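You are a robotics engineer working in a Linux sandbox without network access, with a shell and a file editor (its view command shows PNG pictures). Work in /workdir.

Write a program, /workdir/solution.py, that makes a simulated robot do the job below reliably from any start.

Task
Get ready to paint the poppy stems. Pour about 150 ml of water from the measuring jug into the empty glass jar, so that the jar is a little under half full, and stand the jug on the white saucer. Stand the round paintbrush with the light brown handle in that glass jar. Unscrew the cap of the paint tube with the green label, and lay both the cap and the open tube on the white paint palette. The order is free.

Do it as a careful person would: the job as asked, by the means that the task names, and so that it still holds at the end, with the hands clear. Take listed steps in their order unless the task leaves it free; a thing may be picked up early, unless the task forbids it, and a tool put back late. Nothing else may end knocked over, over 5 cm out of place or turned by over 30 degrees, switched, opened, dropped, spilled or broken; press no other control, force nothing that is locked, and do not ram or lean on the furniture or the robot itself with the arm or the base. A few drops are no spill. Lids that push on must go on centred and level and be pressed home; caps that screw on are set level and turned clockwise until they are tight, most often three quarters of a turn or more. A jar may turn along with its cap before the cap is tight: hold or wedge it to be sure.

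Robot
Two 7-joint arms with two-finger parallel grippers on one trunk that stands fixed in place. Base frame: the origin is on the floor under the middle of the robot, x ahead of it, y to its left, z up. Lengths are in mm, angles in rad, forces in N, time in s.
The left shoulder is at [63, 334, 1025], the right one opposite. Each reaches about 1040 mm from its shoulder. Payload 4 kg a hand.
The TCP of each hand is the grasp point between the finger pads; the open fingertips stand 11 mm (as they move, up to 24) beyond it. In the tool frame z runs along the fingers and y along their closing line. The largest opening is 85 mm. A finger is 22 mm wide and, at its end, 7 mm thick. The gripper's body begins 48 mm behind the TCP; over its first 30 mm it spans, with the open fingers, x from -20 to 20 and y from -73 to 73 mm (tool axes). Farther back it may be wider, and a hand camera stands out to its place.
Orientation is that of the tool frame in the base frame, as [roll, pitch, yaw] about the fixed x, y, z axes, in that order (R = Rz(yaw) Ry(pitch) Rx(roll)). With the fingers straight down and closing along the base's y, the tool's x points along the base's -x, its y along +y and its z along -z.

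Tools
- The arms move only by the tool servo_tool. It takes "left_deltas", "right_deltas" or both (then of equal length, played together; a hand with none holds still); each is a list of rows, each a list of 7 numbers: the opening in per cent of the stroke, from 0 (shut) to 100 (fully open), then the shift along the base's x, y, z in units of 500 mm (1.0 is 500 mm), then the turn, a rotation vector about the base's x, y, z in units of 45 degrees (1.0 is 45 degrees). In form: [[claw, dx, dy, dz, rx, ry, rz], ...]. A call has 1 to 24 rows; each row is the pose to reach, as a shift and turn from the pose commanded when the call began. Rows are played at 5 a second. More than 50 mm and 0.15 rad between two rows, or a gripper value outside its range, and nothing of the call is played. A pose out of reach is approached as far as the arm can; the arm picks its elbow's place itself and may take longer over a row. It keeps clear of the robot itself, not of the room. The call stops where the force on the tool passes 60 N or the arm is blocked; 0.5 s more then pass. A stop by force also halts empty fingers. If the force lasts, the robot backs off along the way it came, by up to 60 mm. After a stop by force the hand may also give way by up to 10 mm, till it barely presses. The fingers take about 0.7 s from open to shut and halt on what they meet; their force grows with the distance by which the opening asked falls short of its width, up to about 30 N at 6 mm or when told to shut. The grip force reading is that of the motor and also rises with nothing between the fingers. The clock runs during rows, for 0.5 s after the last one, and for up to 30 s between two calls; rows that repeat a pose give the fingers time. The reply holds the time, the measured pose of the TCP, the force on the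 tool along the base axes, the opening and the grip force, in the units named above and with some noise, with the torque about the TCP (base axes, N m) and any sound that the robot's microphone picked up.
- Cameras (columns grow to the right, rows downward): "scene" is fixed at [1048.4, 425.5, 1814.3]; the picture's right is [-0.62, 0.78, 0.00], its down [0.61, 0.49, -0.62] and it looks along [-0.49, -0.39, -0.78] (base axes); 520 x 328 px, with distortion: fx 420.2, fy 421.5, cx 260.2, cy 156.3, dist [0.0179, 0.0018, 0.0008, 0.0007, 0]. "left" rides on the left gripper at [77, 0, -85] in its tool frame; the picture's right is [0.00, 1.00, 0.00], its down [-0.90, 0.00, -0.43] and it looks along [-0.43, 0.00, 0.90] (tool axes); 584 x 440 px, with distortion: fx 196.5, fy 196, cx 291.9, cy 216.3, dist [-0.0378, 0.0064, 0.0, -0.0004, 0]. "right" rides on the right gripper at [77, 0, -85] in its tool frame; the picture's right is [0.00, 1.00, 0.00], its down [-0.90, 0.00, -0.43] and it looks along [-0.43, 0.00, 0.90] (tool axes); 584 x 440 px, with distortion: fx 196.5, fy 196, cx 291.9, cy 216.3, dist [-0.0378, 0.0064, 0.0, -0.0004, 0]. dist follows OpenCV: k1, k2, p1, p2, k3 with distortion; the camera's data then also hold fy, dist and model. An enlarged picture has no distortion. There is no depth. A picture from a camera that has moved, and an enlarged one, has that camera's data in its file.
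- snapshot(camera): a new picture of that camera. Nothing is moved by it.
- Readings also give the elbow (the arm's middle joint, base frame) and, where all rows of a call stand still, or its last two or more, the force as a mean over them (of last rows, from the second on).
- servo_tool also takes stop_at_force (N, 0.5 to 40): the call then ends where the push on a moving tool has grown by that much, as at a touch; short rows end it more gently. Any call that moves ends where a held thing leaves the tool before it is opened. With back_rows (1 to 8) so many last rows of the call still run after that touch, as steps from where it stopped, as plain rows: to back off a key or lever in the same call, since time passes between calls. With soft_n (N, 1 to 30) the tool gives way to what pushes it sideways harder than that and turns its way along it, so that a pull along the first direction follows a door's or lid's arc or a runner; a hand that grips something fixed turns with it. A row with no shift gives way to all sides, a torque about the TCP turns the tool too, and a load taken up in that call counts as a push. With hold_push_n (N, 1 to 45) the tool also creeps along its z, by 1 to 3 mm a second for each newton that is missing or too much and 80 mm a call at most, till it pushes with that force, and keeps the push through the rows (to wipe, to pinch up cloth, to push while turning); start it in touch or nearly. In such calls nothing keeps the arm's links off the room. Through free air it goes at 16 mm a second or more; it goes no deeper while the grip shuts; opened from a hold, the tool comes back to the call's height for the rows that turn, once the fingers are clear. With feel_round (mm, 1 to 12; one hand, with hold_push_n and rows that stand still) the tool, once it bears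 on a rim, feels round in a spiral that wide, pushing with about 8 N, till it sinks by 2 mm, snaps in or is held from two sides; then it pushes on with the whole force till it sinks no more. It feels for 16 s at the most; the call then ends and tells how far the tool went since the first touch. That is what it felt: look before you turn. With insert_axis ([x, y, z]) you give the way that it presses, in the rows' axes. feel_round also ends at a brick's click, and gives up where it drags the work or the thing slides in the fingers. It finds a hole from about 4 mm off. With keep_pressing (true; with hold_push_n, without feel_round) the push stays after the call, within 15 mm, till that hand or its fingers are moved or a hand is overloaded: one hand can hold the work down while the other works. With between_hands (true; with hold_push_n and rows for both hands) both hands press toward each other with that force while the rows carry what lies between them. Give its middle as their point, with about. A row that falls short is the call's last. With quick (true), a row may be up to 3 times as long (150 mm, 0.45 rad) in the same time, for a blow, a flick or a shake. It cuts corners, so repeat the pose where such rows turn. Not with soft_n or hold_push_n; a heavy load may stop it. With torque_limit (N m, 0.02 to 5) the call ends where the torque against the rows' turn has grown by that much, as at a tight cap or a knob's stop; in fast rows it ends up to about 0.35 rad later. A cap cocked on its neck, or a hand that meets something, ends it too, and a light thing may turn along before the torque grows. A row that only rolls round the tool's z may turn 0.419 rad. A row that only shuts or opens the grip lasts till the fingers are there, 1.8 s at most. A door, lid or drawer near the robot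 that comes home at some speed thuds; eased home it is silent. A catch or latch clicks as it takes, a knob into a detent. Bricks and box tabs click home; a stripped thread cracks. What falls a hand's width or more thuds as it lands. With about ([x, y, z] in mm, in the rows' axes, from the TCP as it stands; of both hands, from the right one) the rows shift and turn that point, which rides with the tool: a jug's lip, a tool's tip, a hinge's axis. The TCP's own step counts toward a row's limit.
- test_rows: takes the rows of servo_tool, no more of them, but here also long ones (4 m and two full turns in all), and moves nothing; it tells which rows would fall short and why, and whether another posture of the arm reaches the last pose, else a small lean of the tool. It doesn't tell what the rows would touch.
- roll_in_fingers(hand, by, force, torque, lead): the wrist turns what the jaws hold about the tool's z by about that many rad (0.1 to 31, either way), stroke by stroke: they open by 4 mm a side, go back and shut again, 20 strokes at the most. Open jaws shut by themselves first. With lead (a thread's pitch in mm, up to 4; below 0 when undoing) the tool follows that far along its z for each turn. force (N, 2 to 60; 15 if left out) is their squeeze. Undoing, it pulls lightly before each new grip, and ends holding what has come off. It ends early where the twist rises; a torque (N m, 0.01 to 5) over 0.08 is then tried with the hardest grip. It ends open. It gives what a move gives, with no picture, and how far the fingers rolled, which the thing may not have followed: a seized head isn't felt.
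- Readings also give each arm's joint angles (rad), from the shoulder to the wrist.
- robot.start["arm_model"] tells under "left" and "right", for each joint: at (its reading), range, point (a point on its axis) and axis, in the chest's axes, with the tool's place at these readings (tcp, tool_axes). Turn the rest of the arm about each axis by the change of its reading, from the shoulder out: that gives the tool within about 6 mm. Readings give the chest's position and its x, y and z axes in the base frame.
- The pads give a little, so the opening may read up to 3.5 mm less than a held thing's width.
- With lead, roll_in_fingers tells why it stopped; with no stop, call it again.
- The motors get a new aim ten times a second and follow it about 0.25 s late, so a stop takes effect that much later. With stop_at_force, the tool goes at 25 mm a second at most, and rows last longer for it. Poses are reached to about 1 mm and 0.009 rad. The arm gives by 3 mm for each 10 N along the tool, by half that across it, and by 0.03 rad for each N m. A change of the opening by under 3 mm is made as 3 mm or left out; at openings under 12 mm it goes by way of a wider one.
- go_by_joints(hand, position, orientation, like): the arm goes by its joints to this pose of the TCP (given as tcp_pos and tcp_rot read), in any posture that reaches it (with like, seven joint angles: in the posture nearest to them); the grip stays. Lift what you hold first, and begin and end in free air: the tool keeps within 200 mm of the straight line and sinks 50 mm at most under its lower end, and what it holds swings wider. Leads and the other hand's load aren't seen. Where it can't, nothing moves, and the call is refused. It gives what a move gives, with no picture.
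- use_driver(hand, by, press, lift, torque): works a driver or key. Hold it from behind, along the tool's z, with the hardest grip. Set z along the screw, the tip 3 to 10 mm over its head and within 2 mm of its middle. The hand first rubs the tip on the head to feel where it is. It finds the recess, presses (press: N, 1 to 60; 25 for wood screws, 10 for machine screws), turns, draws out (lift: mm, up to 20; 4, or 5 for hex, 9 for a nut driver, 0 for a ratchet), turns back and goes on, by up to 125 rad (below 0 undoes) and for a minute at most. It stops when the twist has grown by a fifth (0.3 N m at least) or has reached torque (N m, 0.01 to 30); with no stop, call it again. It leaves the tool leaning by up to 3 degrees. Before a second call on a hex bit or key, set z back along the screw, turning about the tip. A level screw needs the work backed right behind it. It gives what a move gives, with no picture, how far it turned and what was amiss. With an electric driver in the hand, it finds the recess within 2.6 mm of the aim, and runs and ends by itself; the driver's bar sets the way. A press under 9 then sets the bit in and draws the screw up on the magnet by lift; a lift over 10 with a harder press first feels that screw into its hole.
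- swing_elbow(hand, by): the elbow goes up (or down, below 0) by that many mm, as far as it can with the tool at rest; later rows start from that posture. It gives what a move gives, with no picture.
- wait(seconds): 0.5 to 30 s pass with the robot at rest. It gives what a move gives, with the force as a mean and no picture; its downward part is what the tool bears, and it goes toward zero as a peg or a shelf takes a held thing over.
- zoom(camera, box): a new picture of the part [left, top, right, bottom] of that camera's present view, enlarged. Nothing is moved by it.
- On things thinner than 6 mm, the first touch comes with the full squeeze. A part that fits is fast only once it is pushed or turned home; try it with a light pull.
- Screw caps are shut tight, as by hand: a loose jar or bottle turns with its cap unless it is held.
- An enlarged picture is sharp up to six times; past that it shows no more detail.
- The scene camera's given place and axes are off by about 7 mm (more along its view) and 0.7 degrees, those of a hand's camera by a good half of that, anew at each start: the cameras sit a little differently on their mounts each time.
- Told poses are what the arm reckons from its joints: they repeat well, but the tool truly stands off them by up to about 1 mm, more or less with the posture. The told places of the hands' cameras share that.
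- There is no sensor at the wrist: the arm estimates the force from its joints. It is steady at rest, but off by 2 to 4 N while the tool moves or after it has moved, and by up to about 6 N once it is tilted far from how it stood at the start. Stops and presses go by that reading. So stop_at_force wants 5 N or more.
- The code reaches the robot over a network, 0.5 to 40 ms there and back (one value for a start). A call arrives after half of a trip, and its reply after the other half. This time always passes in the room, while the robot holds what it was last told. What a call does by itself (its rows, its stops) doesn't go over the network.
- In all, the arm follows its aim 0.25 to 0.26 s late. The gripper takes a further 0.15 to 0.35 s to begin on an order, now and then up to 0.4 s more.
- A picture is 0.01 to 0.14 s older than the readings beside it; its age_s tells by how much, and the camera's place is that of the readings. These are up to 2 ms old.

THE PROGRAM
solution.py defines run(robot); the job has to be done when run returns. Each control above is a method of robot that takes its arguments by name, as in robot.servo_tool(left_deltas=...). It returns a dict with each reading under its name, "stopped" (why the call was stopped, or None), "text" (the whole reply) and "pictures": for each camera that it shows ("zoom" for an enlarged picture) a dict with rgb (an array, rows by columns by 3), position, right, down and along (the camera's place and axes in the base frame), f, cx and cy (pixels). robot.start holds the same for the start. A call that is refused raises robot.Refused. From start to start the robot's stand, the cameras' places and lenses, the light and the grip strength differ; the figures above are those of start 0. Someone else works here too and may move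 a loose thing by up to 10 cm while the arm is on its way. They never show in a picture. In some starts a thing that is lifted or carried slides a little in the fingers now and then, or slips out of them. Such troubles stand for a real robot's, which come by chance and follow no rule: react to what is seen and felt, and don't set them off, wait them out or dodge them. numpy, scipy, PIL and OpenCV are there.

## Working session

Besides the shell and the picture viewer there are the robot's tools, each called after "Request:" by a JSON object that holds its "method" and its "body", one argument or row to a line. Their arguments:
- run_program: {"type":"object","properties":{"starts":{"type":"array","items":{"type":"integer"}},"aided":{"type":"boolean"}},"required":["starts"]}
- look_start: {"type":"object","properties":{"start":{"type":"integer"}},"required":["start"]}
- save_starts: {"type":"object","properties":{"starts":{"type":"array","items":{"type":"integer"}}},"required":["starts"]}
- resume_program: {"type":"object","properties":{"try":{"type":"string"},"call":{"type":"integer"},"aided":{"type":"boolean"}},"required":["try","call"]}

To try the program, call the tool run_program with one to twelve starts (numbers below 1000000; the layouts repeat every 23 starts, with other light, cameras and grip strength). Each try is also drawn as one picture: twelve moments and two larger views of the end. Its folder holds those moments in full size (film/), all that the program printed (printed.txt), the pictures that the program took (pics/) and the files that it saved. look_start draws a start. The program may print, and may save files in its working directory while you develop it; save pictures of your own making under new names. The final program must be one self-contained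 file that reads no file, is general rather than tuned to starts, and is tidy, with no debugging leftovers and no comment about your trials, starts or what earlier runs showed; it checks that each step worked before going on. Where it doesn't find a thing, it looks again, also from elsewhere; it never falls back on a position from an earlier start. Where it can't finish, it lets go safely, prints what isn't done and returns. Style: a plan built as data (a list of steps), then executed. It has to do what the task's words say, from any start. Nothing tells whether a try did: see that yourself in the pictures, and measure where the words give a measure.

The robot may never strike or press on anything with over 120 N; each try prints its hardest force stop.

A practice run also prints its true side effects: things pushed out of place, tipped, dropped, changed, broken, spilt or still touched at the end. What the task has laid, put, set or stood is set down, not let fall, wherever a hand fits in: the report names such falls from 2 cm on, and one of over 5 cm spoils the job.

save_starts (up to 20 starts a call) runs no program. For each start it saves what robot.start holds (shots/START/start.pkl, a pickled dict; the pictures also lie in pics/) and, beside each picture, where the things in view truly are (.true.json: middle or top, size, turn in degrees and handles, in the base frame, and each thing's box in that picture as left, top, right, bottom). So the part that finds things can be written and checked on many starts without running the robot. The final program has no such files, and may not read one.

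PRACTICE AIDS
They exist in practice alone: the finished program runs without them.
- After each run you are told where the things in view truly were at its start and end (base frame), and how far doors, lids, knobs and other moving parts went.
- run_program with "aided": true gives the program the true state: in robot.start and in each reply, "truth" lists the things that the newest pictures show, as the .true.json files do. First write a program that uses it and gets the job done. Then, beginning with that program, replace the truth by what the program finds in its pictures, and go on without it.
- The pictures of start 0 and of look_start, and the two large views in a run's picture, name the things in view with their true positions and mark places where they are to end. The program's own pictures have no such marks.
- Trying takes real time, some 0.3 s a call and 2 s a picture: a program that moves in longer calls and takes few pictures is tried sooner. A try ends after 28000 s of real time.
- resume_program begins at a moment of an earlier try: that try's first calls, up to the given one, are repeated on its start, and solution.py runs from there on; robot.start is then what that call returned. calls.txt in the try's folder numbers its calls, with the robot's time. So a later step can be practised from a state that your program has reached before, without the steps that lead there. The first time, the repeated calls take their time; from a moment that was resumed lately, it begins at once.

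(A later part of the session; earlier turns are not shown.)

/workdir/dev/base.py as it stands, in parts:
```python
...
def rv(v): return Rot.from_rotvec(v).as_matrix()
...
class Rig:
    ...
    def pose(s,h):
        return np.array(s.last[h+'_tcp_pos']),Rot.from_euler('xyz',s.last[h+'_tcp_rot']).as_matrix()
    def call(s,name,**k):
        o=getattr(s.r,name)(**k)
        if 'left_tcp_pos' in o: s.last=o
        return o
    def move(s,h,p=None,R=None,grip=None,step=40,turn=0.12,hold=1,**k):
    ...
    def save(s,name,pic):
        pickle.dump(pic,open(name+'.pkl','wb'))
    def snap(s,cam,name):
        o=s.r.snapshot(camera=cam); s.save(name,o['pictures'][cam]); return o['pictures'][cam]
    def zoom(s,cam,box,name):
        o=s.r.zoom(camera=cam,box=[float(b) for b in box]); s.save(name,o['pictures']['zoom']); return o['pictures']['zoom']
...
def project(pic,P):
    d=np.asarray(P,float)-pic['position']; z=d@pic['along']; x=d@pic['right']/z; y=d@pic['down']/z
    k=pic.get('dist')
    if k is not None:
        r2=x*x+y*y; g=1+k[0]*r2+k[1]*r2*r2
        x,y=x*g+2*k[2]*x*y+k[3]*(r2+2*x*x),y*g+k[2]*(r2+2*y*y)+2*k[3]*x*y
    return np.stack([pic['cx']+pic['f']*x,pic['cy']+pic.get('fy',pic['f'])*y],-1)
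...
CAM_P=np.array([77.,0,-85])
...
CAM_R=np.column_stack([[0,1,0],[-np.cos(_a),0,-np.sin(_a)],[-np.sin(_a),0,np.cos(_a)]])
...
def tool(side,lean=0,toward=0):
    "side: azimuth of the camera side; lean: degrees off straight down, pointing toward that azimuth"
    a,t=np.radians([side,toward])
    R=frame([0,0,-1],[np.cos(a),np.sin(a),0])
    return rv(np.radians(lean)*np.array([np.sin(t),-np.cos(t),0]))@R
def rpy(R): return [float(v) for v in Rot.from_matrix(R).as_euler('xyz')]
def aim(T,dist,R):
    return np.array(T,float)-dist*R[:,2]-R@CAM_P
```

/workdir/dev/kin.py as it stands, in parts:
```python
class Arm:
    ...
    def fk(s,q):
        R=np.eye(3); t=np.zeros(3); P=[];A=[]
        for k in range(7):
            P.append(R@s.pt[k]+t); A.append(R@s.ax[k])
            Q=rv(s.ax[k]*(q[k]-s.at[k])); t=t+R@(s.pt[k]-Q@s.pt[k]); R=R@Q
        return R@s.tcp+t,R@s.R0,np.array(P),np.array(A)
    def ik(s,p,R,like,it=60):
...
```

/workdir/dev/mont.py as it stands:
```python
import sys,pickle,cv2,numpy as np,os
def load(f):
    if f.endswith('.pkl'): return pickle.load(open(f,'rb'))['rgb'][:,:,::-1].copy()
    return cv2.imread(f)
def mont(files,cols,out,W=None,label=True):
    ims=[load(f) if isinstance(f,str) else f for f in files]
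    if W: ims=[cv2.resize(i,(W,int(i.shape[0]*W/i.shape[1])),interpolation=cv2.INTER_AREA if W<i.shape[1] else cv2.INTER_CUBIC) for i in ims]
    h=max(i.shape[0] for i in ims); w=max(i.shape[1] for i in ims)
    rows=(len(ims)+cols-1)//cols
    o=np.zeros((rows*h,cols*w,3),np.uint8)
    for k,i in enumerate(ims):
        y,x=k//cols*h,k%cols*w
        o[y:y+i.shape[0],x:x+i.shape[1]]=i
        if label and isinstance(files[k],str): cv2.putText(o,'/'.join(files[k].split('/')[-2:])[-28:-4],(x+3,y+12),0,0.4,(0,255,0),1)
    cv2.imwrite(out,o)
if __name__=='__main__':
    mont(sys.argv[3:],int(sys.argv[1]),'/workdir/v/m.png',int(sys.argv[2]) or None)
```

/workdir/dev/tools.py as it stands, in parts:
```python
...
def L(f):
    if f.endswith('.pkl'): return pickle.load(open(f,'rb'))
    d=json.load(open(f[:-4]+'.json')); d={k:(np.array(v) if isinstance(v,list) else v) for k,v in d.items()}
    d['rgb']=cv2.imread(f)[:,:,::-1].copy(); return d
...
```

Request:
{"method": "run_program", "body": {
  "starts": [3,1,2,10],
  "aided": true
}}

```text
start 3: the program ran to its end; ended at 31 s after 24 calls; force stops 0; side effects: none; picture: runs/007_start3/film.png
truly, at the start (base frame, mm): measuring jug middle [580.0, -295.0, 822.0], turned -90.0 degrees; glass jar middle [640.0, -160.0, 802.0], turned -90.0 degrees; saucer middle [780.0, -410.0, 760.0], turned -90.0 degrees; round paintbrush middle [578.0, -26.0, 769.0], turned 168.0 degrees; sap green paint tube middle [511.0, -143.0, 757.0], turned 1.0 degrees; paint palette middle [517.0, 366.0, 765.0], turned -84.0 degrees; poppy page middle [589.0, 69.0, 765.0], turned to -0.0 degrees (shut 0.0, open 160.0); sketchbook middle [583.0, 80.0, 761.0], turned -61.0 degrees; tube cap middle [510.0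, -104.0, 759.0], turned 1.0 degrees; palette lid middle [516.0, 362.0, 754.0], turned -84.0 degrees
truly, at the end (base frame, mm): measuring jug middle [580.0, -295.0, 822.0], turned -90.0 degrees; glass jar middle [640.0, -160.0, 802.0], turned -90.0 degrees; saucer middle [780.0, -410.0, 760.0], turned -90.0 degrees; round paintbrush middle [578.0, -26.0, 769.0], turned 168.0 degrees; sap green paint tube middle [511.0, -143.0, 757.0], turned 1.0 degrees; paint palette middle [517.0, 366.0, 765.0], turned -84.0 degrees; palette lid middle [516.0, 362.0, 754.0], turned -84.0 degrees; sketchbook middle [583.0, 80.0, 761.0], turned -61.0 degrees; tube cap middle [510.0, -104.0, 759.0], turned 1.0 degrees; poppy page middle [589.0, 69.0, 765.0], turned to -0.0 degrees (shut 0.0, open 160.0); terracotta water pot middle [745.0, 280.0, 795.0], turned -90.0 degrees; tube cap middle [759.0, 213.0, 762.0], turned 6.0 degrees; violet paint tube middle [762.0, 175.0, 760.0], turned 6.0 degrees; poppy study card middle [750.0, -230.0, 750.0], turned -86.0 degrees; cobalt blue paint tube middle [789.0, 178.0, 765.0], turned -41.0 degrees; zinc white paint tube middle [783.0, 158.0, 759.0], turned -174.0 degrees
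truly, parts that move: poppy page turns from 0 (shut) to 160 (open) degrees: -0 at the start, -0 to -0 on the way, -0 at the end; bamboo slats turns from 115 (shut) to 0 (open) degrees: 115.5 at the start, 115.5 to 115.5 on the way, 115.5 at the end; bamboo slats turns from 62 (shut) to 0 (open) degrees: 62.3 at the start, 62.3 to 62.3 on the way, 62.3 at the end; bamboo slats turns from 30 (shut) to 0 (open) degrees: -0 at the start, -0 to -0 on the way, -0 at the end; bamboo slats turns from 30 (shut) to 0 (open) degrees: 2.3 at the start, 2.3 to 2.3 on the way, 2.3 at the end; brass hook turns from 0 (shut) to 80 (open) degrees: 80 at the start, 80 to 80 on the way, 80 at the end
1.9 None [0.056, 0.283, -0.176, 1.358, 0.047, 1.506, 2.911] [175.9, 329.0, 1429.1]
8.0 None [-0.005, 0.339, -0.452, 1.309, 0.148, 1.525, 2.712] [197.0, -337.0, 1423.2]
right 0 10.2 [ 0.1 -0.1  0.1] [0.03, 0.935, -0.365, 0.445, 0.291, 1.784, 2.953] [396.9, -326.1, 1276.2]
right 1 13.1 [-0.1 -0.1 -1.3] [0.363, 0.365, -0.241, 1.613, 0.653, 1.021, 2.251] [201.1, -282.0, 1418.1]
right 2 17.2 [-0.3  0.7  1.4] [0.52, 0.871, 0.079, 0.675, 0.426, 1.826, 1.171] [342.0, -175.2, 1296.0]
right 3 20.6 [ 0.5 -0.2 -0.5] [0.546, 0.787, 0.288, 0.81, 0.07, 1.782, -0.312] [319.0, -179.0, 1321.0]
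right 4 22.1 [-0.7 -0.2  0.1] [0.3, 0.438, 0.255, 1.339, -0.11, 1.375, -0.045] [232.8, -281.9, 1404.9]
left 0 24.0 [-0.5  0.2  0.2] [0.152, 0.728, -0.173, 0.838, 0.113, 1.585, 2.862] [337.0, 293.1, 1340.0]
left 1 25.7 [ 0.5 -0.4  0.1] [0.557, 0.346, -0.103, 1.567, 0.499, 1.1, 2.292] [183.0, 259.9, 1421.2]
left 2 29.6 [-10.2 -39.1   0.6] [-0.457, 1.496, -2.503, 1.607, 1.511, 2.049, 3.058] [429.0, 531.0, 1060.0]
left 3 30.4 [ 65.5 155.9  27.1] [-0.457, 1.494, -2.499, 1.611, 1.508, 2.049, 3.053] [429.0, 530.0, 1061.0]
left 4 31.2 [65.6 34.4  0.9] [-0.456, 1.494, -2.499, 1.607, 1.506, 2.047, 3.061] [428.9, 529.1, 1061.0]

start 1: the program ran to its end; ended at 30 s after 24 calls; force stops 0; side effects: none; picture: runs/007_start1/film.png
truly, at the start (base frame, mm): measuring jug middle [530.0, -345.0, 822.0], turned -90.0 degrees; glass jar middle [590.0, -210.0, 802.0], turned -90.0 degrees; saucer middle [730.0, -460.0, 760.0], turned -90.0 degrees; round paintbrush middle [528.0, -76.0, 769.0], turned 168.0 degrees; sap green paint tube middle [461.0, -193.0, 757.0], turned 1.0 degrees; paint palette middle [467.0, 316.0, 765.0], turned -84.0 degrees; poppy page middle [539.0, 19.0, 765.0], turned to -0.0 degrees (shut 0.0, open 160.0); sketchbook middle [533.0, 30.0, 761.0], turned -61.0 degrees; tube cap middle [460.0, -154.0, 759.0], turned 1.0 degrees
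truly, at the end (base frame, mm): measuring jug middle [530.0, -345.0, 822.0], turned -90.0 degrees; glass jar middle [590.0, -210.0, 802.0], turned -90.0 degrees; saucer middle [730.0, -460.0, 760.0], turned -90.0 degrees; round paintbrush middle [528.0, -76.0, 769.0], turned 168.0 degrees; sap green paint tube middle [461.0, -193.0, 757.0], turned 1.0 degrees; paint palette middle [467.0, 316.0, 765.0], turned -84.0 degrees; terracotta water pot middle [695.0, 230.0, 795.0], turned -90.0 degrees; palette lid middle [466.0, 312.0, 754.0], turned -84.0 degrees; tube cap middle [460.0, -154.0, 759.0], turned 1.0 degrees; tube cap middle [709.0, 163.0, 762.0], turned 6.0 degrees; poppy study card middle [700.0, -280.0, 750.0], turned -86.0 degrees; violet paint tube middle [712.0, 125.0, 760.0], turned 6.0 degrees; sketchbook middle [533.0, 30.0, 761.0], turned -61.0 degrees; poppy page middle [539.0, 19.0, 765.0], turned to -0.0 degrees (shut 0.0, open 160.0); cobalt blue paint tube middle [739.0, 128.0, 765.0], turned -41.0 degrees; zinc white paint tube middle [733.0, 108.0, 759.0], turned -174.0 degrees
truly, parts that move: poppy page turns from 0 (shut) to 160 (open) degrees: -0 at the start, -0 to -0 on the way, -0 at the end; bamboo slats turns from 62 (shut) to 0 (open) degrees: 62.3 at the start, 62.3 to 62.3 on the way, 62.3 at the end; bamboo slats turns from 115 (shut) to 0 (open) degrees: 115.5 at the start, 115.5 to 115.5 on the way, 115.5 at the end; bamboo slats turns from 30 (shut) to 0 (open) degrees: 2.3 at the start, 2.3 to 2.3 on the way, 2.3 at the end; bamboo slats turns from 30 (shut) to 0 (open) degrees: 0 at the start, 0 to 0 on the way, 0 at the end; bamboo slats turns from 34 (shut) to 0 (open) degrees: 33.7 at the start, 33.7 to 33.7 on the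 way, 33.7 at the end; bamboo slats turns from -34 (shut) to 0 (open) degrees: -33.7 at the start, -33.7 to -33.7 on the way, -33.7 at the end; bamboo slats turns from 30 (shut) to 0 (open) degrees: -0 at the start, -0 to -0 on the way, -0 at the end
2.0 None [0.082, 0.279, -0.141, 1.36, 0.037, 1.504, 2.92] [175.1, 326.1, 1430.0]
7.5 None [-0.007, 0.342, -0.454, 1.304, 0.148, 1.531, 2.714] [199.1, -337.0, 1422.2]
right 0 9.5 [-0.6  0.3 -0.2] [0.03, 0.925, -0.365, 0.471, 0.297, 1.766, 2.948] [394.9, -326.0, 1279.9]
right 1 11.5 [-0.2 -0.1  1. ] [0.361, 0.36, -0.241, 1.614, 0.651, 1.019, 2.257] [198.9, -283.1, 1419.1]
right 2 14.9 [ 0.   0.6 -0.9] [0.515, 0.873, 0.077, 0.675, 0.421, 1.824, 1.169] [342.9, -176.0, 1294.9]
right 3 18.3 [ 0.  -0.5  0.3] [0.545, 0.787, 0.286, 0.806, 0.07, 1.787, -0.307] [319.0, -179.1, 1320.1]
right 4 20.4 [1.  0.4 0.1] [0.311, 0.44, 0.265, 1.337, -0.112, 1.374, -0.049] [234.0, -280.2, 1405.1]
left 0 22.4 [-0.4  0.2  0.1] [0.164, 0.726, -0.141, 0.838, 0.094, 1.585, 2.873] [335.9, 289.9, 1340.0]
left 1 24.0 [0.1 0.1 0.8] [0.522, 0.346, -0.148, 1.566, 0.513, 1.105, 2.278] [186.1, 263.9, 1421.1]
left 2 28.1 [ -9.  -39.5   0.4] [-0.456, 1.496, -2.503, 1.611, 1.52, 2.051, 3.061] [429.0, 529.0, 1060.0]
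left 3 28.9 [ 66.9 155.2  27.3] [-0.454, 1.496, -2.501, 1.614, 1.517, 2.049, 3.056] [429.0, 529.0, 1060.0]
left 4 29.7 [65.8 34.2 -0.1] [-0.45, 1.492, -2.496, 1.607, 1.511, 2.054, 3.061] [430.2, 527.2, 1061.0]

start 2: the program ran to its end; ended at 39 s after 24 calls; force stops 0; side effects: none; picture: runs/007_start2/film.png
truly, at the start (base frame, mm): measuring jug middle [530.0, -295.0, 822.0], turned -90.0 degrees; glass jar middle [590.0, -160.0, 802.0], turned -90.0 degrees; saucer middle [730.0, -410.0, 760.0], turned -90.0 degrees; round paintbrush middle [528.0, -26.0, 769.0], turned 168.0 degrees; sap green paint tube middle [461.0, -143.0, 757.0], turned 1.0 degrees; paint palette middle [467.0, 366.0, 765.0], turned -84.0 degrees; poppy page middle [539.0, 69.0, 765.0], turned to -0.0 degrees (shut 0.0, open 160.0); sketchbook middle [533.0, 80.0, 761.0], turned -61.0 degrees; tube cap middle [460.0, -104.0, 759.0], turned 1.0 degrees; palette lid middle [466.0, 362.0, 754.0], turned -84.0 degrees; terracotta water pot middle [695.0, 280.0, 795.0], turned -90.0 degrees; violet paint tube middle [712.0, 175.0, 760.0], turned 6.0 degrees
truly, at the end (base frame, mm): measuring jug middle [530.0, -295.0, 822.0], turned -90.0 degrees; glass jar middle [590.0, -160.0, 802.0], turned -90.0 degrees; saucer middle [730.0, -410.0, 760.0], turned -90.0 degrees; round paintbrush middle [528.0, -26.0, 769.0], turned 168.0 degrees; sap green paint tube middle [461.0, -143.0, 757.0], turned 1.0 degrees; paint palette middle [467.0, 366.0, 765.0], turned -84.0 degrees; terracotta water pot middle [695.0, 280.0, 795.0], turned -90.0 degrees; palette lid middle [466.0, 362.0, 754.0], turned -84.0 degrees; poppy page middle [539.0, 69.0, 765.0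], turned to -0.0 degrees (shut 0.0, open 160.0); sketchbook middle [533.0, 80.0, 761.0], turned -61.0 degrees; tube cap middle [708.0, 213.0, 762.0], turned 6.0 degrees; poppy study card middle [700.0, -230.0, 750.0], turned -86.0 degrees; violet paint tube middle [712.0, 175.0, 760.0], turned 6.0 degrees; tube cap middle [460.0, -104.0, 759.0], turned 1.0 degrees; cobalt blue paint tube middle [739.0, 178.0, 765.0], turned -41.0 degrees; zinc white paint tube middle [733.0, 158.0, 759.0], turned -174.0 degrees
truly, parts that move: poppy page turns from 0 (shut) to 160 (open) degrees: -0 at the start, -0 to -0 on the way, -0 at the end; bamboo slats turns from 115 (shut) to 0 (open) degrees: 115.5 at the start, 115.5 to 115.5 on the way, 115.5 at the end; bamboo slats turns from 62 (shut) to 0 (open) degrees: 62.3 at the start, 62.3 to 62.3 on the way, 62.3 at the end; bamboo slats turns from 30 (shut) to 0 (open) degrees: 2.3 at the start, 2.3 to 2.3 on the way, 2.3 at the end; bamboo slats turns from 30 (shut) to 0 (open) degrees: 0 at the start, 0 to 0 on the way, 0 at the end; bamboo slats turns from 30 (shut) to 0 (open) degrees: -0 at the start, -0 to -0 on the way, -0 at the end; brass hook turns from 0 (shut) to 80 (open) degrees: 80 at the start, 80 to 80 on the way, 80 at the end; wooden paint box lid turns from 0 (shut) to 112 (open) degrees: 112 at the start, 112 to 112 on the way, 112 at the end
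2.0 None [0.063, 0.281, -0.168, 1.358, 0.044, 1.506, 2.918] [176.0, 327.9, 1428.9]
17.9 None [-0.012, 0.34, -0.461, 1.307, 0.148, 1.529, 2.707] [198.0, -338.1, 1421.9]
right 0 19.9 [-0.1  0.5 -0.8] [0.033, 0.932, -0.37, 0.456, 0.304, 1.778, 2.953] [397.0, -325.0, 1277.0]
right 1 21.9 [0.1 0.4 0.9] [0.365, 0.361, -0.241, 1.613, 0.656, 1.021, 2.253] [200.0, -282.9, 1419.0]
right 2 25.2 [-0.2 -0.4 -0.6] [0.513, 0.867, 0.075, 0.682, 0.419, 1.819, 1.166] [342.9, -177.0, 1296.0]
right 3 28.5 [ 0.5 -0.2  0.8] [0.546, 0.792, 0.288, 0.798, 0.073, 1.794, -0.307] [320.1, -178.0, 1318.9]
right 4 30.0 [ 0.   0.1 -0.2] [0.304, 0.438, 0.264, 1.34, -0.119, 1.372, -0.044] [232.9, -281.0, 1404.9]
left 0 31.9 [-0.5 -0.1  0.4] [0.155, 0.728, -0.164, 0.836, 0.106, 1.587, 2.861] [337.0, 291.9, 1339.9]
left 1 33.5 [0.3 0.1 0.6] [0.525, 0.347, -0.145, 1.564, 0.513, 1.108, 2.276] [186.1, 263.0, 1421.1]
left 2 37.4 [-10.6 -39.2  -0.3] [-0.461, 1.501, -2.505, 1.616, 1.513, 2.047, 3.058] [428.0, 531.0, 1058.1]
left 3 38.1 [ 65.8 155.4  26.6] [-0.457, 1.499, -2.501, 1.618, 1.511, 2.046, 3.054] [429.0, 529.9, 1059.0]
left 4 38.8 [64.5 34.2 -0.2] [-0.456, 1.494, -2.498, 1.62, 1.51, 2.047, 3.06] [429.0, 530.1, 1060.8]

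start 10: the program ran to its end; ended at 29 s after 24 calls; force stops 0; side effects: none; picture: runs/007_start10/film.png
truly, at the start (base frame, mm): measuring jug middle [530.0, -345.0, 822.0], turned -90.0 degrees; glass jar middle [590.0, -210.0, 802.0], turned -90.0 degrees; saucer middle [730.0, -460.0, 760.0], turned -90.0 degrees; round paintbrush middle [528.0, -76.0, 769.0], turned 168.0 degrees; sap green paint tube middle [461.0, -193.0, 757.0], turned 1.0 degrees; paint palette middle [467.0, 316.0, 765.0], turned -84.0 degrees; poppy page middle [539.0, 19.0, 765.0], turned to -0.0 degrees (shut 0.0, open 160.0); sketchbook middle [533.0, 30.0, 761.0], turned -61.0 degrees; palette lid middle [466.0, 312.0, 754.0], turned -84.0 degrees; terracotta water pot middle [695.0, 230.0, 795.0], turned -90.0 degrees; tube cap middle [460.0, -154.0, 759.0], turned 1.0 degrees
truly, at the end (base frame, mm): measuring jug middle [530.0, -345.0, 822.0], turned -90.0 degrees; glass jar middle [590.0, -210.0, 802.0], turned -90.0 degrees; saucer middle [730.0, -460.0, 760.0], turned -90.0 degrees; round paintbrush middle [528.0, -76.0, 769.0], turned 168.0 degrees; sap green paint tube middle [461.0, -193.0, 757.0], turned 1.0 degrees; paint palette middle [467.0, 316.0, 765.0], turned -84.0 degrees; terracotta water pot middle [695.0, 230.0, 795.0], turned -90.0 degrees; palette lid middle [466.0, 312.0, 754.0], turned -84.0 degrees; tube cap middle [460.0, -154.0, 759.0], turned 1.0 degrees; tube cap middle [709.0, 163.0, 762.0], turned 6.0 degrees; poppy study card middle [700.0, -280.0, 750.0], turned -86.0 degrees; violet paint tube middle [712.0, 125.0, 760.0], turned 6.0 degrees; sketchbook middle [533.0, 30.0, 761.0], turned -61.0 degrees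; poppy page middle [539.0, 19.0, 765.0], turned to -0.0 degrees (shut 0.0, open 160.0); cobalt blue paint tube middle [739.0, 128.0, 765.0], turned -41.0 degrees; zinc white paint tube middle [733.0, 108.0, 759.0], turned -174.0 degrees
truly, parts that move: poppy page turns from 0 (shut) to 160 (open) degrees: -0 at the start, -0 to -0 on the way, -0 at the end; bamboo slats turns from 62 (shut) to 0 (open) degrees: 62.3 at the start, 62.3 to 62.3 on the way, 62.3 at the end; bamboo slats turns from 115 (shut) to 0 (open) degrees: 115.5 at the start, 115.5 to 115.5 on the way, 115.5 at the end; bamboo slats turns from 30 (shut) to 0 (open) degrees: 2.3 at the start, 2.3 to 2.3 on the way, 2.3 at the end; bamboo slats turns from 30 (shut) to 0 (open) degrees: 0 at the start, 0 to 0 on the way, 0 at the end; bamboo slats turns from 34 (shut) to 0 (open) degrees: 33.7 at the start, 33.7 to 33.7 on the way, 33.7 at the end; bamboo slats turns from -34 (shut) to 0 (open) degrees: -33.7 at the start, -33.7 to -33.7 on the way, -33.7 at the end; bamboo slats turns from 30 (shut) to 0 (open) degrees: -0 at the start, -0 to -0 on the way, -0 at the end
1.9 None [0.066, 0.281, -0.162, 1.356, 0.044, 1.506, 2.915] [175.9, 328.2, 1429.1]
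7.7 None [-0.005, 0.339, -0.456, 1.309, 0.15, 1.527, 2.707] [197.3, -337.2, 1422.8]
right 0 9.7 [-0.4  0.3 -1. ] [0.03, 0.932, -0.365, 0.456, 0.295, 1.777, 2.948] [397.0, -326.1, 1276.9]
right 1 11.7 [-0.1 -0.5  0.7] [0.368, 0.358, -0.232, 1.62, 0.653, 1.012, 2.26] [198.1, -283.1, 1419.0]
right 2 15.1 [ 0.1  0.3 -0.4] [0.513, 0.869, 0.08, 0.677, 0.412, 1.82, 1.178] [342.9, -177.0, 1296.2]
right 3 18.4 [-0.1 -0.2  0.5] [0.546, 0.792, 0.295, 0.798, 0.063, 1.796, -0.314] [320.1, -178.0, 1318.9]
right 4 19.8 [ 0.1  0.1 -0.6] [0.288, 0.44, 0.232, 1.335, -0.098, 1.375, -0.054] [234.9, -284.0, 1405.1]
left 0 21.7 [-0.4  0.6 -0.5] [0.155, 0.726, -0.161, 0.841, 0.106, 1.581, 2.868] [336.1, 292.0, 1339.9]
left 1 23.4 [ 0.3 -0.1  0.6] [0.468, 0.354, -0.222, 1.557, 0.532, 1.122, 2.267] [192.2, 270.0, 1419.9]
left 2 27.4 [-10.3 -39.2  -0. ] [-0.459, 1.501, -2.508, 1.613, 1.513, 2.047, 3.058] [428.0, 530.9, 1057.9]
left 3 28.1 [ 65.5 156.3  27.3] [-0.459, 1.499, -2.505, 1.616, 1.511, 2.047, 3.054] [429.0, 531.1, 1059.0]
left 4 28.9 [64.8 35.4  0.4] [-0.456, 1.494, -2.501, 1.609, 1.506, 2.053, 3.061] [428.8, 528.9, 1061.1]
```

```bash
cd /workdir && cat > dev/cal.py <<'EOF'
from scipy.optimize import least_squares
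def rays(pic,uv):
    uv=np.asarray(uv,float)
    d=pic['along']+((uv[...,0]-pic['cx'])/pic['f'])[...,None]*pic['right']+((uv[...,1]-pic['cy'])/pic.get('fy',pic['f']))[...,None]*pic['down']
    return d/np.linalg.norm(d,axis=-1,keepdims=True)
def fixed(pic,x):
    R=pic['tcp'][1]; Q=R@rv(x[3:6]/300)@R.T
    o=dict(pic); o['position']=pic['position']+R@x[:3]
    for k in('right','down','along'): o[k]=Q@pic[k]
    return o
def tracks(pics,T,half=260,s=1.2):
    us=np.arange(-half,half,1/s)
    G=np.array(T,float)+us[None,:,None]*np.array([0,1,0])+us[:,None,None]*np.array([1,0,0])
    ims=[];ok=[]
    for p in pics:
        uv=project(p,G).astype(np.float32)
        g=cv2.cvtColor(p['rgb'],cv2.COLOR_RGB2GRAY).astype(np.float32)
        im=np.log(cv2.remap(g,uv[...,0],uv[...,1],cv2.INTER_CUBIC,borderMode=cv2.BORDER_REPLICATE).clip(0)+20)
        ims.append(cv2.GaussianBlur(im,(0,0),1.0)-cv2.GaussianBlur(im,(0,0),6))
        H,W=g.shape
        ok.append(cv2.erode(((uv[...,0]>0)&(uv[...,0]<W-1)&(uv[...,1]>0)&(uv[...,1]<H-1)).astype(np.uint8),np.ones((31,31)),borderValue=0))
    seen=np.sum(ok,0); b,r=13,26
    out=[]
    for ref in range(len(pics)):
        m=((seen>=3)&(ok[ref]>0)).astype(np.uint8); m[:b+r]=m[-b-r:]=m[:,:b+r]=m[:,-b-r:]=0
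        for x,y in cv2.goodFeaturesToTrack(ims[ref].clip(-.15,.15),150,0.01,16,mask=m,blockSize=11)[:,0].astype(int):
            t=np.full((len(pics),2),np.nan); t[ref]=project(pics[ref],G[y,x])
            for k in range(len(pics)):
                if k==ref: continue
                c=cv2.matchTemplate(ims[k][y-b-r:y+b+r+1,x-b-r:x+b+r+1],ims[ref][y-b:y+b+1,x-b:x+b+1],cv2.TM_CCOEFF_NORMED)
                j,i=np.unravel_index(c.argmax(),c.shape)
                if c[j,i]<0.8 or not(0<i<2*r and 0<j<2*r) or not ok[k][y+j-r,x+i-r]: continue
                g=np.array([c[j,i+1]-c[j,i-1],c[j+1,i]-c[j-1,i]])/2
                xy=(c[j+1,i+1]+c[j-1,i-1]-c[j+1,i-1]-c[j-1,i+1])/4
                Hs=np.array([[c[j,i+1]+c[j,i-1]-2*c[j,i],xy],[xy,c[j+1,i]+c[j-1,i]-2*c[j,i]]])
                if np.linalg.eigvalsh(Hs)[1]>-0.01: continue
                d=np.array([i-r,j-r])-np.linalg.solve(Hs,g)
                t[k]=project(pics[k],G[y,x]+np.array([d[1],d[0],0])/s)
            if np.isfinite(t[:,0]).sum()>=3: out.append(t)
    return np.array(out)
def calibrate(pics,tr):
    w=np.isfinite(tr[...,0]); tr=np.nan_to_num(tr)
    def solve(x):
        ps=[fixed(p,x) for p in pics]
        D=np.stack([rays(p,tr[:,k]) for k,p in enumerate(ps)],1); O=np.array([p['position'] for p in ps])
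        M=(np.eye(3)-D[...,None]*D[...,None,:])*w[...,None,None]
        X=np.linalg.solve(M.sum(1),np.einsum('nkij,kj->ni',M,O)[...,None])[...,0]
        return X,np.einsum('nkij,nkj->nki',M,X[:,None]-O)
    x=np.zeros(6)
    for sc in(2,0.7,0.3):
        x=least_squares(lambda x:np.r_[np.linalg.norm(solve(x)[1],axis=(1,2)),x*0.02],x,loss='cauchy',f_scale=sc).x
    X,r=solve(x); e=np.linalg.norm(r,axis=(1,2))
    return x,X,e
EOF
python3 - <<'EOF'
import sys,time; sys.path.insert(0,'/workdir/dev')
from tools import *
exec(open('dev/cal.py').read())
np.set_printoptions(precision=2,suppress=True,linewidth=200)
for s in (3,1,2,10):
    pics=[L(f'runs/007_start{s}/right{k}.pkl') for k in range(5)]
    t=time.time(); tr=tracks(pics,[620,-260,750])
    for sub in ([0,1,2,3,4],[1,2,4],[0,2,3],[1,3,4]):
        t2=tr[:,sub]; t2=t2[np.isfinite(t2[...,0]).sum(1)>=3]
        x,X,e=calibrate([pics[k] for k in sub],t2)
        g=(e<1)&(abs(X[:,2]-np.median(X[:,2]))<3)
        A=np.c_[np.ones(g.sum()),(X[g,:2]-[620,-260])/100]
        print(s,sub,len(t2),x,np.median(e).round(2),np.linalg.lstsq(A,X[g,2],rcond=None)[0],round(time.time()-t,1))
        if len(sub)==5: np.save(f'runs/007_start{s}/xr.npy',x)
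EOF
```

```text
3 [0, 1, 2, 3, 4] 284 [-2.49 -3.52  5.52 -0.24  0.84  0.6 ] 0.33 [750.84   0.32   0.56] 6.8
3 [1, 2, 4] 59 [-2.42 -2.67  0.64  0.67  0.36  2.43] 0.2 [752.79   0.45   0.54] 9.2
3 [0, 2, 3] 75 [-1.04 -3.8   0.8  -0.38 -0.18  1.07] 0.16 [750.54   0.16   0.49] 11.6
3 [1, 3, 4] 73 [-3.11 -4.18  0.6  -0.58  1.31  2.03] 0.33 [751.1    0.12   0.78] 14.0
1 [0, 1, 2, 3, 4] 339 [-0.65 -1.96  0.49  0.35 -3.77  0.28] 0.23 [751.17  -0.32   0.3 ] 7.4
1 [1, 2, 4] 117 [-0.28 -1.84  0.81  0.4  -4.06 -0.3 ] 0.1 [751.25  -0.08   0.25] 10.2
1 [0, 2, 3] 133 [-0.54 -1.49 -0.21  0.73 -3.93  2.96] 0.09 [751.71   0.24   0.4 ] 13.1
1 [1, 3, 4] 127 [ 0.43 -2.41  1.4  -0.05 -4.63 -1.64] 0.12 [750.7    0.38  -0.15] 16.0
2 [0, 1, 2, 3, 4] 299 [ 1.34 -3.3   0.63 -1.37  0.05  1.72] 0.3 [751.7    0.15   0.28] 7.0
2 [1, 2, 4] 116 [ 0.87 -3.43  1.11 -1.43  0.28  1.53] 0.1 [752.53   0.18   0.51] 9.9
2 [0, 2, 3] 138 [ 1.94 -2.57 -0.57 -0.95 -0.56  6.94] 0.13 [752.91   0.75   0.1 ] 12.8
2 [1, 3, 4] 133 [ 1.62 -5.12  8.79 -2.94 -0.25 -3.72] 0.11 [751.4    0.22  -0.13] 15.7
10 [0, 1, 2, 3, 4] 333 [-0.67  0.82  0.12 -2.3  -1.    0.56] 0.25 [751.52  -0.21   0.16] 7.1
10 [1, 2, 4] 116 [ 0.14  0.51  2.59 -2.7  -1.5  -1.54] 0.11 [751.45  -0.44   0.41] 9.8
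10 [0, 2, 3] 138 [-0.67  0.72  7.6  -2.25 -0.9   0.59] 0.11 [751.19   0.04   0.53] 12.7
10 [1, 3, 4] 132 [-0.69  1.38  0.99 -1.81 -1.15  2.32] 0.11 [752.02   0.53   0.1 ] 15.6
```

```bash
cd /workdir && python3 dev/mont.py 4 480 runs/007_start1/right{0,1,2,4}.pkl runs/007_start2/right{0,1,2,3}.pkl runs/007_start10/right{0,1,2,4}.pkl
```

```text
(no output)
```

View /workdir/v/m.png

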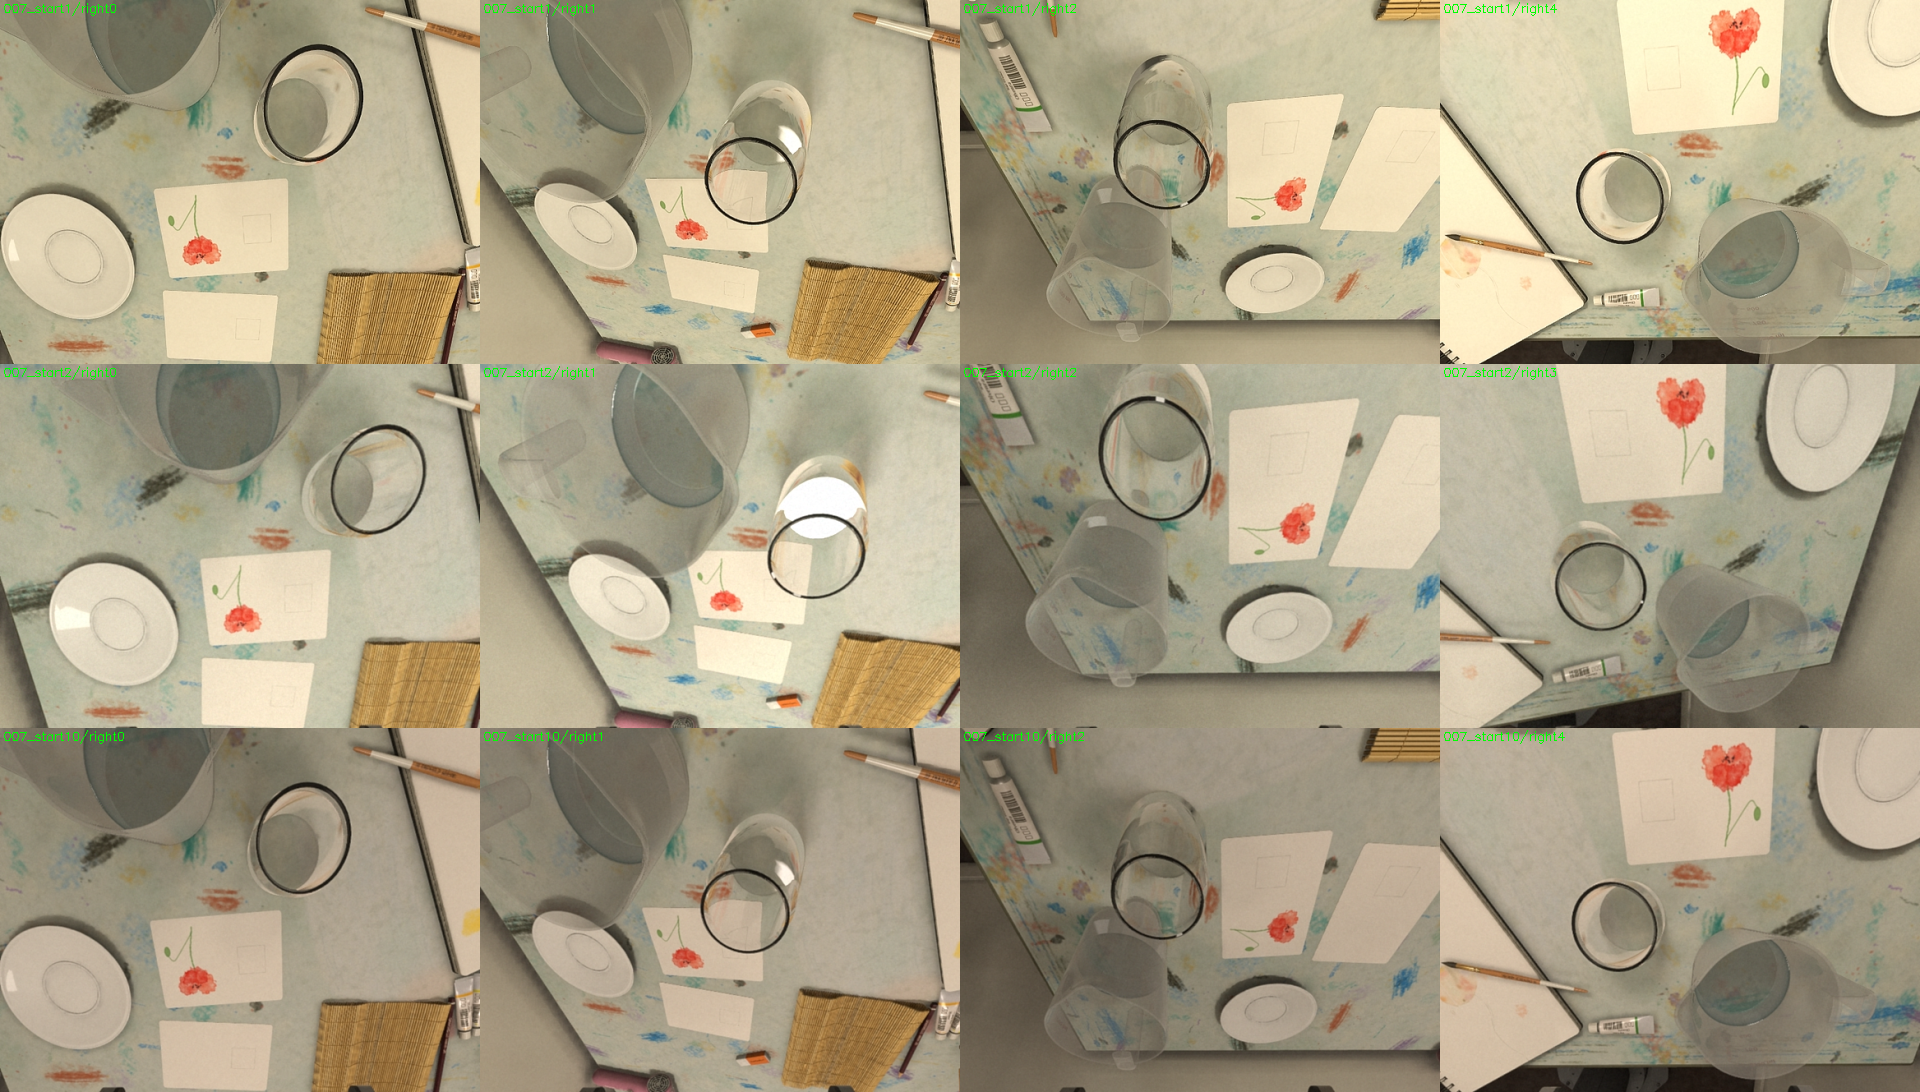

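```bash
cd /workdir && cat > dev/rig.py <<'EOF'
LOG=open('log.txt','w')
def log(*a):
    print(*[np.round(x,2).tolist() if isinstance(x,(np.ndarray,float)) else x for x in a],file=LOG,flush=True)
class Rig2(Rig):
    def __init__(s,robot):
        Rig.__init__(s,robot)
        s.arm={h:Arm(robot.start,h) for h in('left','right')} if 'arm_model' in robot.start else {h:Arm(START,h) for h in('left','right')}
        s.cal={'left':np.zeros(6),'right':np.zeros(6)}
    def q(s,h): return np.array(s.last[h+'_joint angles'])
    def posture(s,h,p,R):
        a=s.arm[h]; q0=s.q(h); best=None
        d=p-R[:,2]*310-a.pt[1]; az=-np.arctan2(d[1],d[0])
        for q5,q7 in((0,0),(0,2.4),(0,-2.4),(1.3,0),(-1.3,0),(1.3,2.4),(-1.3,-2.4),(1.3,-2.4),(-1.3,2.4)):
            q,e=a.ik(p,R,np.array([az,.6,0,1.2,q5,1.3,q7]),40)
            if e>1: continue
            P=a.fk(q)[2]
            margin=np.minimum(q-a.lim[:,0],a.lim[:,1]-q)
            c=np.sum(np.maximum(0,0.5-margin)**2)*8+0.05*np.sum((q-q0)**2)+q[2]**2*.5+0.1*q[4]**2+max(0,-430-P[3,1])*0.1
            if best is None or c<best[0]: best=(c,q)
        return None if best is None else best[1]
    def jump(s,h,p,R):
        p=np.array(p,float); q=s.posture(h,p,R)
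        o=s.call('go_by_joints',hand=h,position=[float(v) for v in p],orientation=rpy(R),like=[float(v) for v in q])
        log('jump',h,o['t'],o['stopped'],q,s.q(h),o[h+'_elbow'],s.pose(h)[0]-p)
        return o
    def shot(s,h,name,box=(146,30,438,250)):
        o=s.r.zoom(camera=h,box=[float(b) for b in box]); p=o['pictures']['zoom']; p['tcp']=s.pose(h) if h!='scene' else None; p['truth']=o.get('truth'); s.save(name,p); return p
    def campic(s,h):
        if h=='scene': return s.scene
        p,R=s.pose(h); C=R@CAM_R
        return dict(position=p+R@CAM_P,right=C[:,0],down=C[:,1],along=C[:,2],f=196.5,fy=196,cx=291.9,cy=216.3)
    def shot_at(s,h,name,P,mm):
        c=s.campic(h); u,v=project(c,P); half=mm*c['f']/((np.array(P)-c['position'])@c['along'])
        W,H=(520,328) if h=='scene' else (584,440); half=min(half,W/2); hv=half*H/W
        u=np.clip(u,half,W-half); v=np.clip(v,hv,H-hv)
        return s.shot(h,name,[u-half,v-hv,u+half,v+hv])
    def true(s,name,o=None):
        for t in (o or s.last).get('truth') or []:
            if t['name']==name: return t
    def path(s,h,poses,grip=None,hold=1,**k):
        if grip is not None: s.grip[h]=grip
        poses=list(poses)+[poses[-1]]*hold
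        p0,R0=s.pose(h)
        for i in range(0,len(poses),24):
            rows=[[float(x) for x in(s.grip[h],*((p-p0)/500),*(Rot.from_matrix(R@R0.T).as_rotvec()/(np.pi/4)))] for p,R in poses[i:i+24]]
            o=s.call('servo_tool',**{h+'_deltas':rows},**k); p0,R0=poses[i:i+24][-1]
            if o['stopped']: log('STOPPED',o['stopped']); break
        return o
    def state(s,h,tag=''):
        o=s.last; log(tag,o['t'],h,s.pose(h)[0],'F',o[h+'_force'],'T',o[h+'_torque'],'gap',o[h+'_finger_gap'],o[h+'_finger_force'],'q',s.q(h),'el',o[h+'_elbow'],o['stopped'])
EOF
cat > dev/e4.py <<'EOF'
def run(robot):
    g=Rig2(robot); g.scene={k:v for k,v in robot.start['pictures']['scene'].items() if k!='dist'}
    J=np.array(g.true('measuring jug')['centre'])*[1,1,0]+[0,15,750]
    jar=np.array(g.true('glass jar')['centre'])*[1,1,0]+[0,0,855]
    g.jump('left',[480,250,1100],tool(180))
    g.jump('right',[480,-200,1100],tool(180))
    T=J+[0,0,60]
    for k,(v,d,off) in enumerate([((180,0,0),300,[-60,0,0]),((180,30,-20),300,[0,0,0]),((90,35,-90),300,[0,0,0]),((0,25,-110),350,[0,0,0]),((0,0,0),300,[0,0,0]),((0,0,0),330,[100,100,0]),((0,0,0),260,[0,-80,0]),((-90,40,-20),250,[0,0,0])]):
        R=tool(*v); g.jump('right',aim(T+off,d,R),R); g.shot('right',f'right{k}'); g.shot_at('right',f'jug{k}',J+[0,-10,75],125)
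    R=tool(90); H=J+[0,-93,125]
    g.jump('right',H+[0,0,120],R)
    g.move('right',H+[0,0,50],R,grip=55); g.snap('right','pre')
    g.move('right',H,R,step=15); g.state('right','down')
    g.move('right',H,R,grip=0,hold=5); g.state('right','shut'); g.snap('right','held0')
    def tr(tag):
        p=g.shot_at('scene',tag,g.pose('right')[0]+[0,80,-40],200); t=g.true('measuring jug',p); log(tag,t)
    tr('s0')
    g.move('right',H+[0,0,20],R,step=5); g.state('right','lift'); tr('s1'); g.snap('right','held1')
    g.call('wait',seconds=10); g.state('right','wait'); tr('s2'); g.snap('right','held2')
    g.move('right',H,R,step=5); g.state('right','set'); tr('s3')
    g.move('right',H,R,grip=55,hold=5); g.move('right',H+[0,0,80],R)
EOF
cat > dev/b.sh <<'EOF'
cd /workdir; cat dev/base.py dev/kin.py dev/cal.py dev/rig.py dev/$1.py > solution.py
EOF
bash dev/b.sh e4
```

```text
(no output)
```

Request:
{"method": "run_program", "body": {
  "starts": [1],
  "aided": true
}}

```text
start 1: the program ran to its end; ended at 65 s after 43 calls; force stops 0; side effects: none; picture: runs/008_start1/film.png
truly, at the start (base frame, mm): measuring jug middle [530.0, -345.0, 822.0], turned -90.0 degrees; glass jar middle [590.0, -210.0, 802.0], turned -90.0 degrees; saucer middle [730.0, -460.0, 760.0], turned -90.0 degrees; round paintbrush middle [528.0, -76.0, 769.0], turned 168.0 degrees; sap green paint tube middle [461.0, -193.0, 757.0], turned 1.0 degrees; paint palette middle [467.0, 316.0, 765.0], turned -84.0 degrees; poppy page middle [539.0, 19.0, 765.0], turned to -0.0 degrees (shut 0.0, open 160.0); sketchbook middle [533.0, 30.0, 761.0], turned -61.0 degrees; tube cap middle [460.0, -154.0, 759.0], turned 1.0 degrees
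truly, at the end (base frame, mm): measuring jug middle [531.0, -345.0, 822.0], turned -91.0 degrees; glass jar middle [590.0, -210.0, 802.0], turned -90.0 degrees; saucer middle [730.0, -460.0, 760.0], turned -90.0 degrees; round paintbrush middle [528.0, -76.0, 769.0], turned 168.0 degrees; sap green paint tube middle [461.0, -193.0, 757.0], turned 1.0 degrees; paint palette middle [467.0, 316.0, 765.0], turned -84.0 degrees; poppy study card middle [700.0, -280.0, 750.0], turned -86.0 degrees; tube cap middle [460.0, -154.0, 759.0], turned 1.0 degrees; palette lid middle [466.0, 312.0, 754.0], turned -84.0 degrees; terracotta water pot middle [695.0, 230.0, 795.0], turned -90.0 degrees; blank watercolour card middle [830.0, -290.0, 750.0], turned -93.0 degrees; sketchbook middle [533.0, 30.0, 761.0], turned -61.0 degrees; poppy page middle [539.0, 19.0, 765.0], turned to -0.0 degrees (shut 0.0, open 160.0); violet paint tube middle [712.0, 125.0, 760.0], turned 6.0 degrees; cobalt blue paint tube middle [739.0, 128.0, 765.0], turned -41.0 degrees
truly, parts that move: poppy page turns from 0 (shut) to 160 (open) degrees: -0 at the start, -0 to -0 on the way, -0 at the end; bamboo slats turns from 62 (shut) to 0 (open) degrees: 62.3 at the start, 62.3 to 62.3 on the way, 62.3 at the end
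```

```bash
cd /workdir; d=$(ls -d runs/*|tail -1); cat $d/log.txt | cut -c1-250; cd $d; python3 ../../dev/mont.py 4 480 jug{0,1,2,3,4,6,7}.pkl pre.pkl held0.pkl held2.pkl s0.pkl s2.pkl
```

```text
jump left 2.9 None [-0.25, 0.34, -0.64, 1.35, 0.2, 1.52, 2.77] [-0.25, 0.34, -0.64, 1.34, 0.2, 1.52, 2.77] [189.8, 369.8, 1423.3] [0.2, -0.1, -0.1]
jump right 8.2 None [0.07, 0.33, -0.34, 1.31, 0.11, 1.52, 2.75] [0.06, 0.33, -0.35, 1.31, 0.11, 1.53, 2.75] [194.1, -327.0, 1424.2] [0.2, -0.1, 0.0]
jump right 10.1 None [-0.35, 0.51, -0.58, 1.34, 0.28, 1.38, 2.91] [-0.35, 0.52, -0.59, 1.33, 0.28, 1.38, 2.92] [249.0, -407.1, 1392.9] [0.3, -0.2, -0.6]
jump right 12.8 None [0.1, 0.07, -0.22, 1.98, 0.5, 0.73, 2.51] [0.06, 0.07, -0.26, 1.98, 0.51, 0.73, 2.51] [89.0, -333.9, 1445.1] [-0.27, 0.22, -0.07]
jump right 17.8 None [0.55, 0.57, 0.15, 1.31, 0.47, 1.54, 1.08] [0.53, 0.57, 0.12, 1.31, 0.48, 1.54, 1.06] [258.0, -218.9, 1379.1] [0.2, 0.16, -0.08]
jump right 22.8 None [0.58, 0.55, 0.24, 1.17, 0.21, 1.73, -0.35] [0.57, 0.55, 0.22, 1.17, 0.21, 1.73, -0.36] [248.0, -216.9, 1383.9] [-0.25, -0.16, -0.0]
jump right 25.1 None [-0.01, 0.23, -0.01, 1.67, 0.0, 1.25, 0.0] [0.0, 0.23, 0.01, 1.67, -0.0, 1.25, 0.01] [155.0, -335.0, 1435.0] [0.4, 0.3, 0.6]
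jump right 27.1 None [0.23, 0.47, 0.06, 1.21, -0.03, 1.46, -0.18] [0.22, 0.47, 0.04, 1.21, -0.02, 1.46, -0.18] [248.2, -291.9, 1400.0] [0.2, 0.6, -0.2]
jump right 29.3 None [-0.27, 0.29, -0.08, 1.73, 0.03, 1.13, 0.18] [-0.26, 0.28, -0.07, 1.73, 0.02, 1.13, 0.18] [172.3, -365.0, 1428.9] [0.1, -0.4, 0.4]
jump right 35.5 None [0.44, 0.29, -0.38, 2.37, -1.74, -0.74, -0.43] [0.45, 0.29, -0.36, 2.37, -1.72, -0.73, -0.44] [167.0, -284.0, 1429.0] [-0.23, -0.17, -0.17]
jump right 42.8 None [-0.23, 0.45, -0.06, 1.45, 0.03, 1.25, 1.75] [-0.26, 0.45, -0.09, 1.45, 0.04, 1.24, 1.73] [234.1, -382.1, 1405.0] [0.1, -0.1, 0.1]
down 45.5 right [530.2, -422.7, 874.8] F [0.9, 1.5, 1.0] T [-0.24, 0.15, 0.02] gap 47.4 0.1 q [-0.24, 0.58, -0.07, 1.65, 0.04, 0.92, 1.73] el [282.9, -389.9, 1376.2] None
shut 47.2 right [530.1, -422.9, 874.9] F [0.6, 1.3, 2.2] T [-0.23, 0.14, 0.08] gap 21.8 26.1 q [-0.24, 0.58, -0.06, 1.65, 0.04, 0.91, 1.73] el [282.9, -389.9, 1376.2] None
s0 {'name': 'measuring jug', 'centre': [530.0, -345.0, 823.0], 'size': [173.0, 120.0, 145.0], 'yaw': -90.0, 'tilt': 0, 'foot_top_z': [750.0, 895.0], 'handles': [[530.0, -425.0, 830.0]]}
lift 49.0 right [530.3, -423.6, 896.0] F [1.6, 0.3, -1.3] T [-0.14, 0.53, -0.02] gap 21.8 26.0 q [-0.24, 0.56, -0.07, 1.62, 0.04, 0.97, 1.73] el [272.8, -387.9, 1383.0] None
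s1 {'name': 'measuring jug', 'centre': [530.0, -351.0, 831.0], 'size': [173.0, 120.0, 145.0], 'yaw': -90.0, 'tilt': 9, 'foot_top_z': [746.0, 917.0], 'handles': [[530.0, -429.0, 851.0]]}
wait 59.6 right [530.2, -423.5, 896.0] F [1.5, -0.5, -0.5] T [-0.16, 0.49, -0.05] gap 21.8 26.1 q [-0.24, 0.55, -0.07, 1.62, 0.04, 0.97, 1.73] el [272.8, -387.9, 1383.0] None
s2 {'name': 'measuring jug', 'centre': [530.0, -351.0, 831.0], 'size': [173.0, 120.0, 145.0], 'yaw': -90.0, 'tilt': 9, 'foot_top_z': [746.0, 917.0], 'handles': [[530.0, -429.0, 851.0]]}
set 61.4 right [530.2, -423.3, 875.1] F [2.4, -0.2, -0.4] T [0.02, 0.59, 0.07] gap 21.8 26.4 q [-0.25, 0.58, -0.07, 1.65, 0.04, 0.91, 1.74] el [282.8, -393.0, 1376.0] None
s3 {'name': 'measuring jug', 'centre': [531.0, -345.0, 823.0], 'size': [173.0, 120.0, 145.0], 'yaw': -90.0, 'tilt': 0, 'foot_top_z': [750.0, 895.0], 'handles': [[530.0, -425.0, 830.0]]}
```

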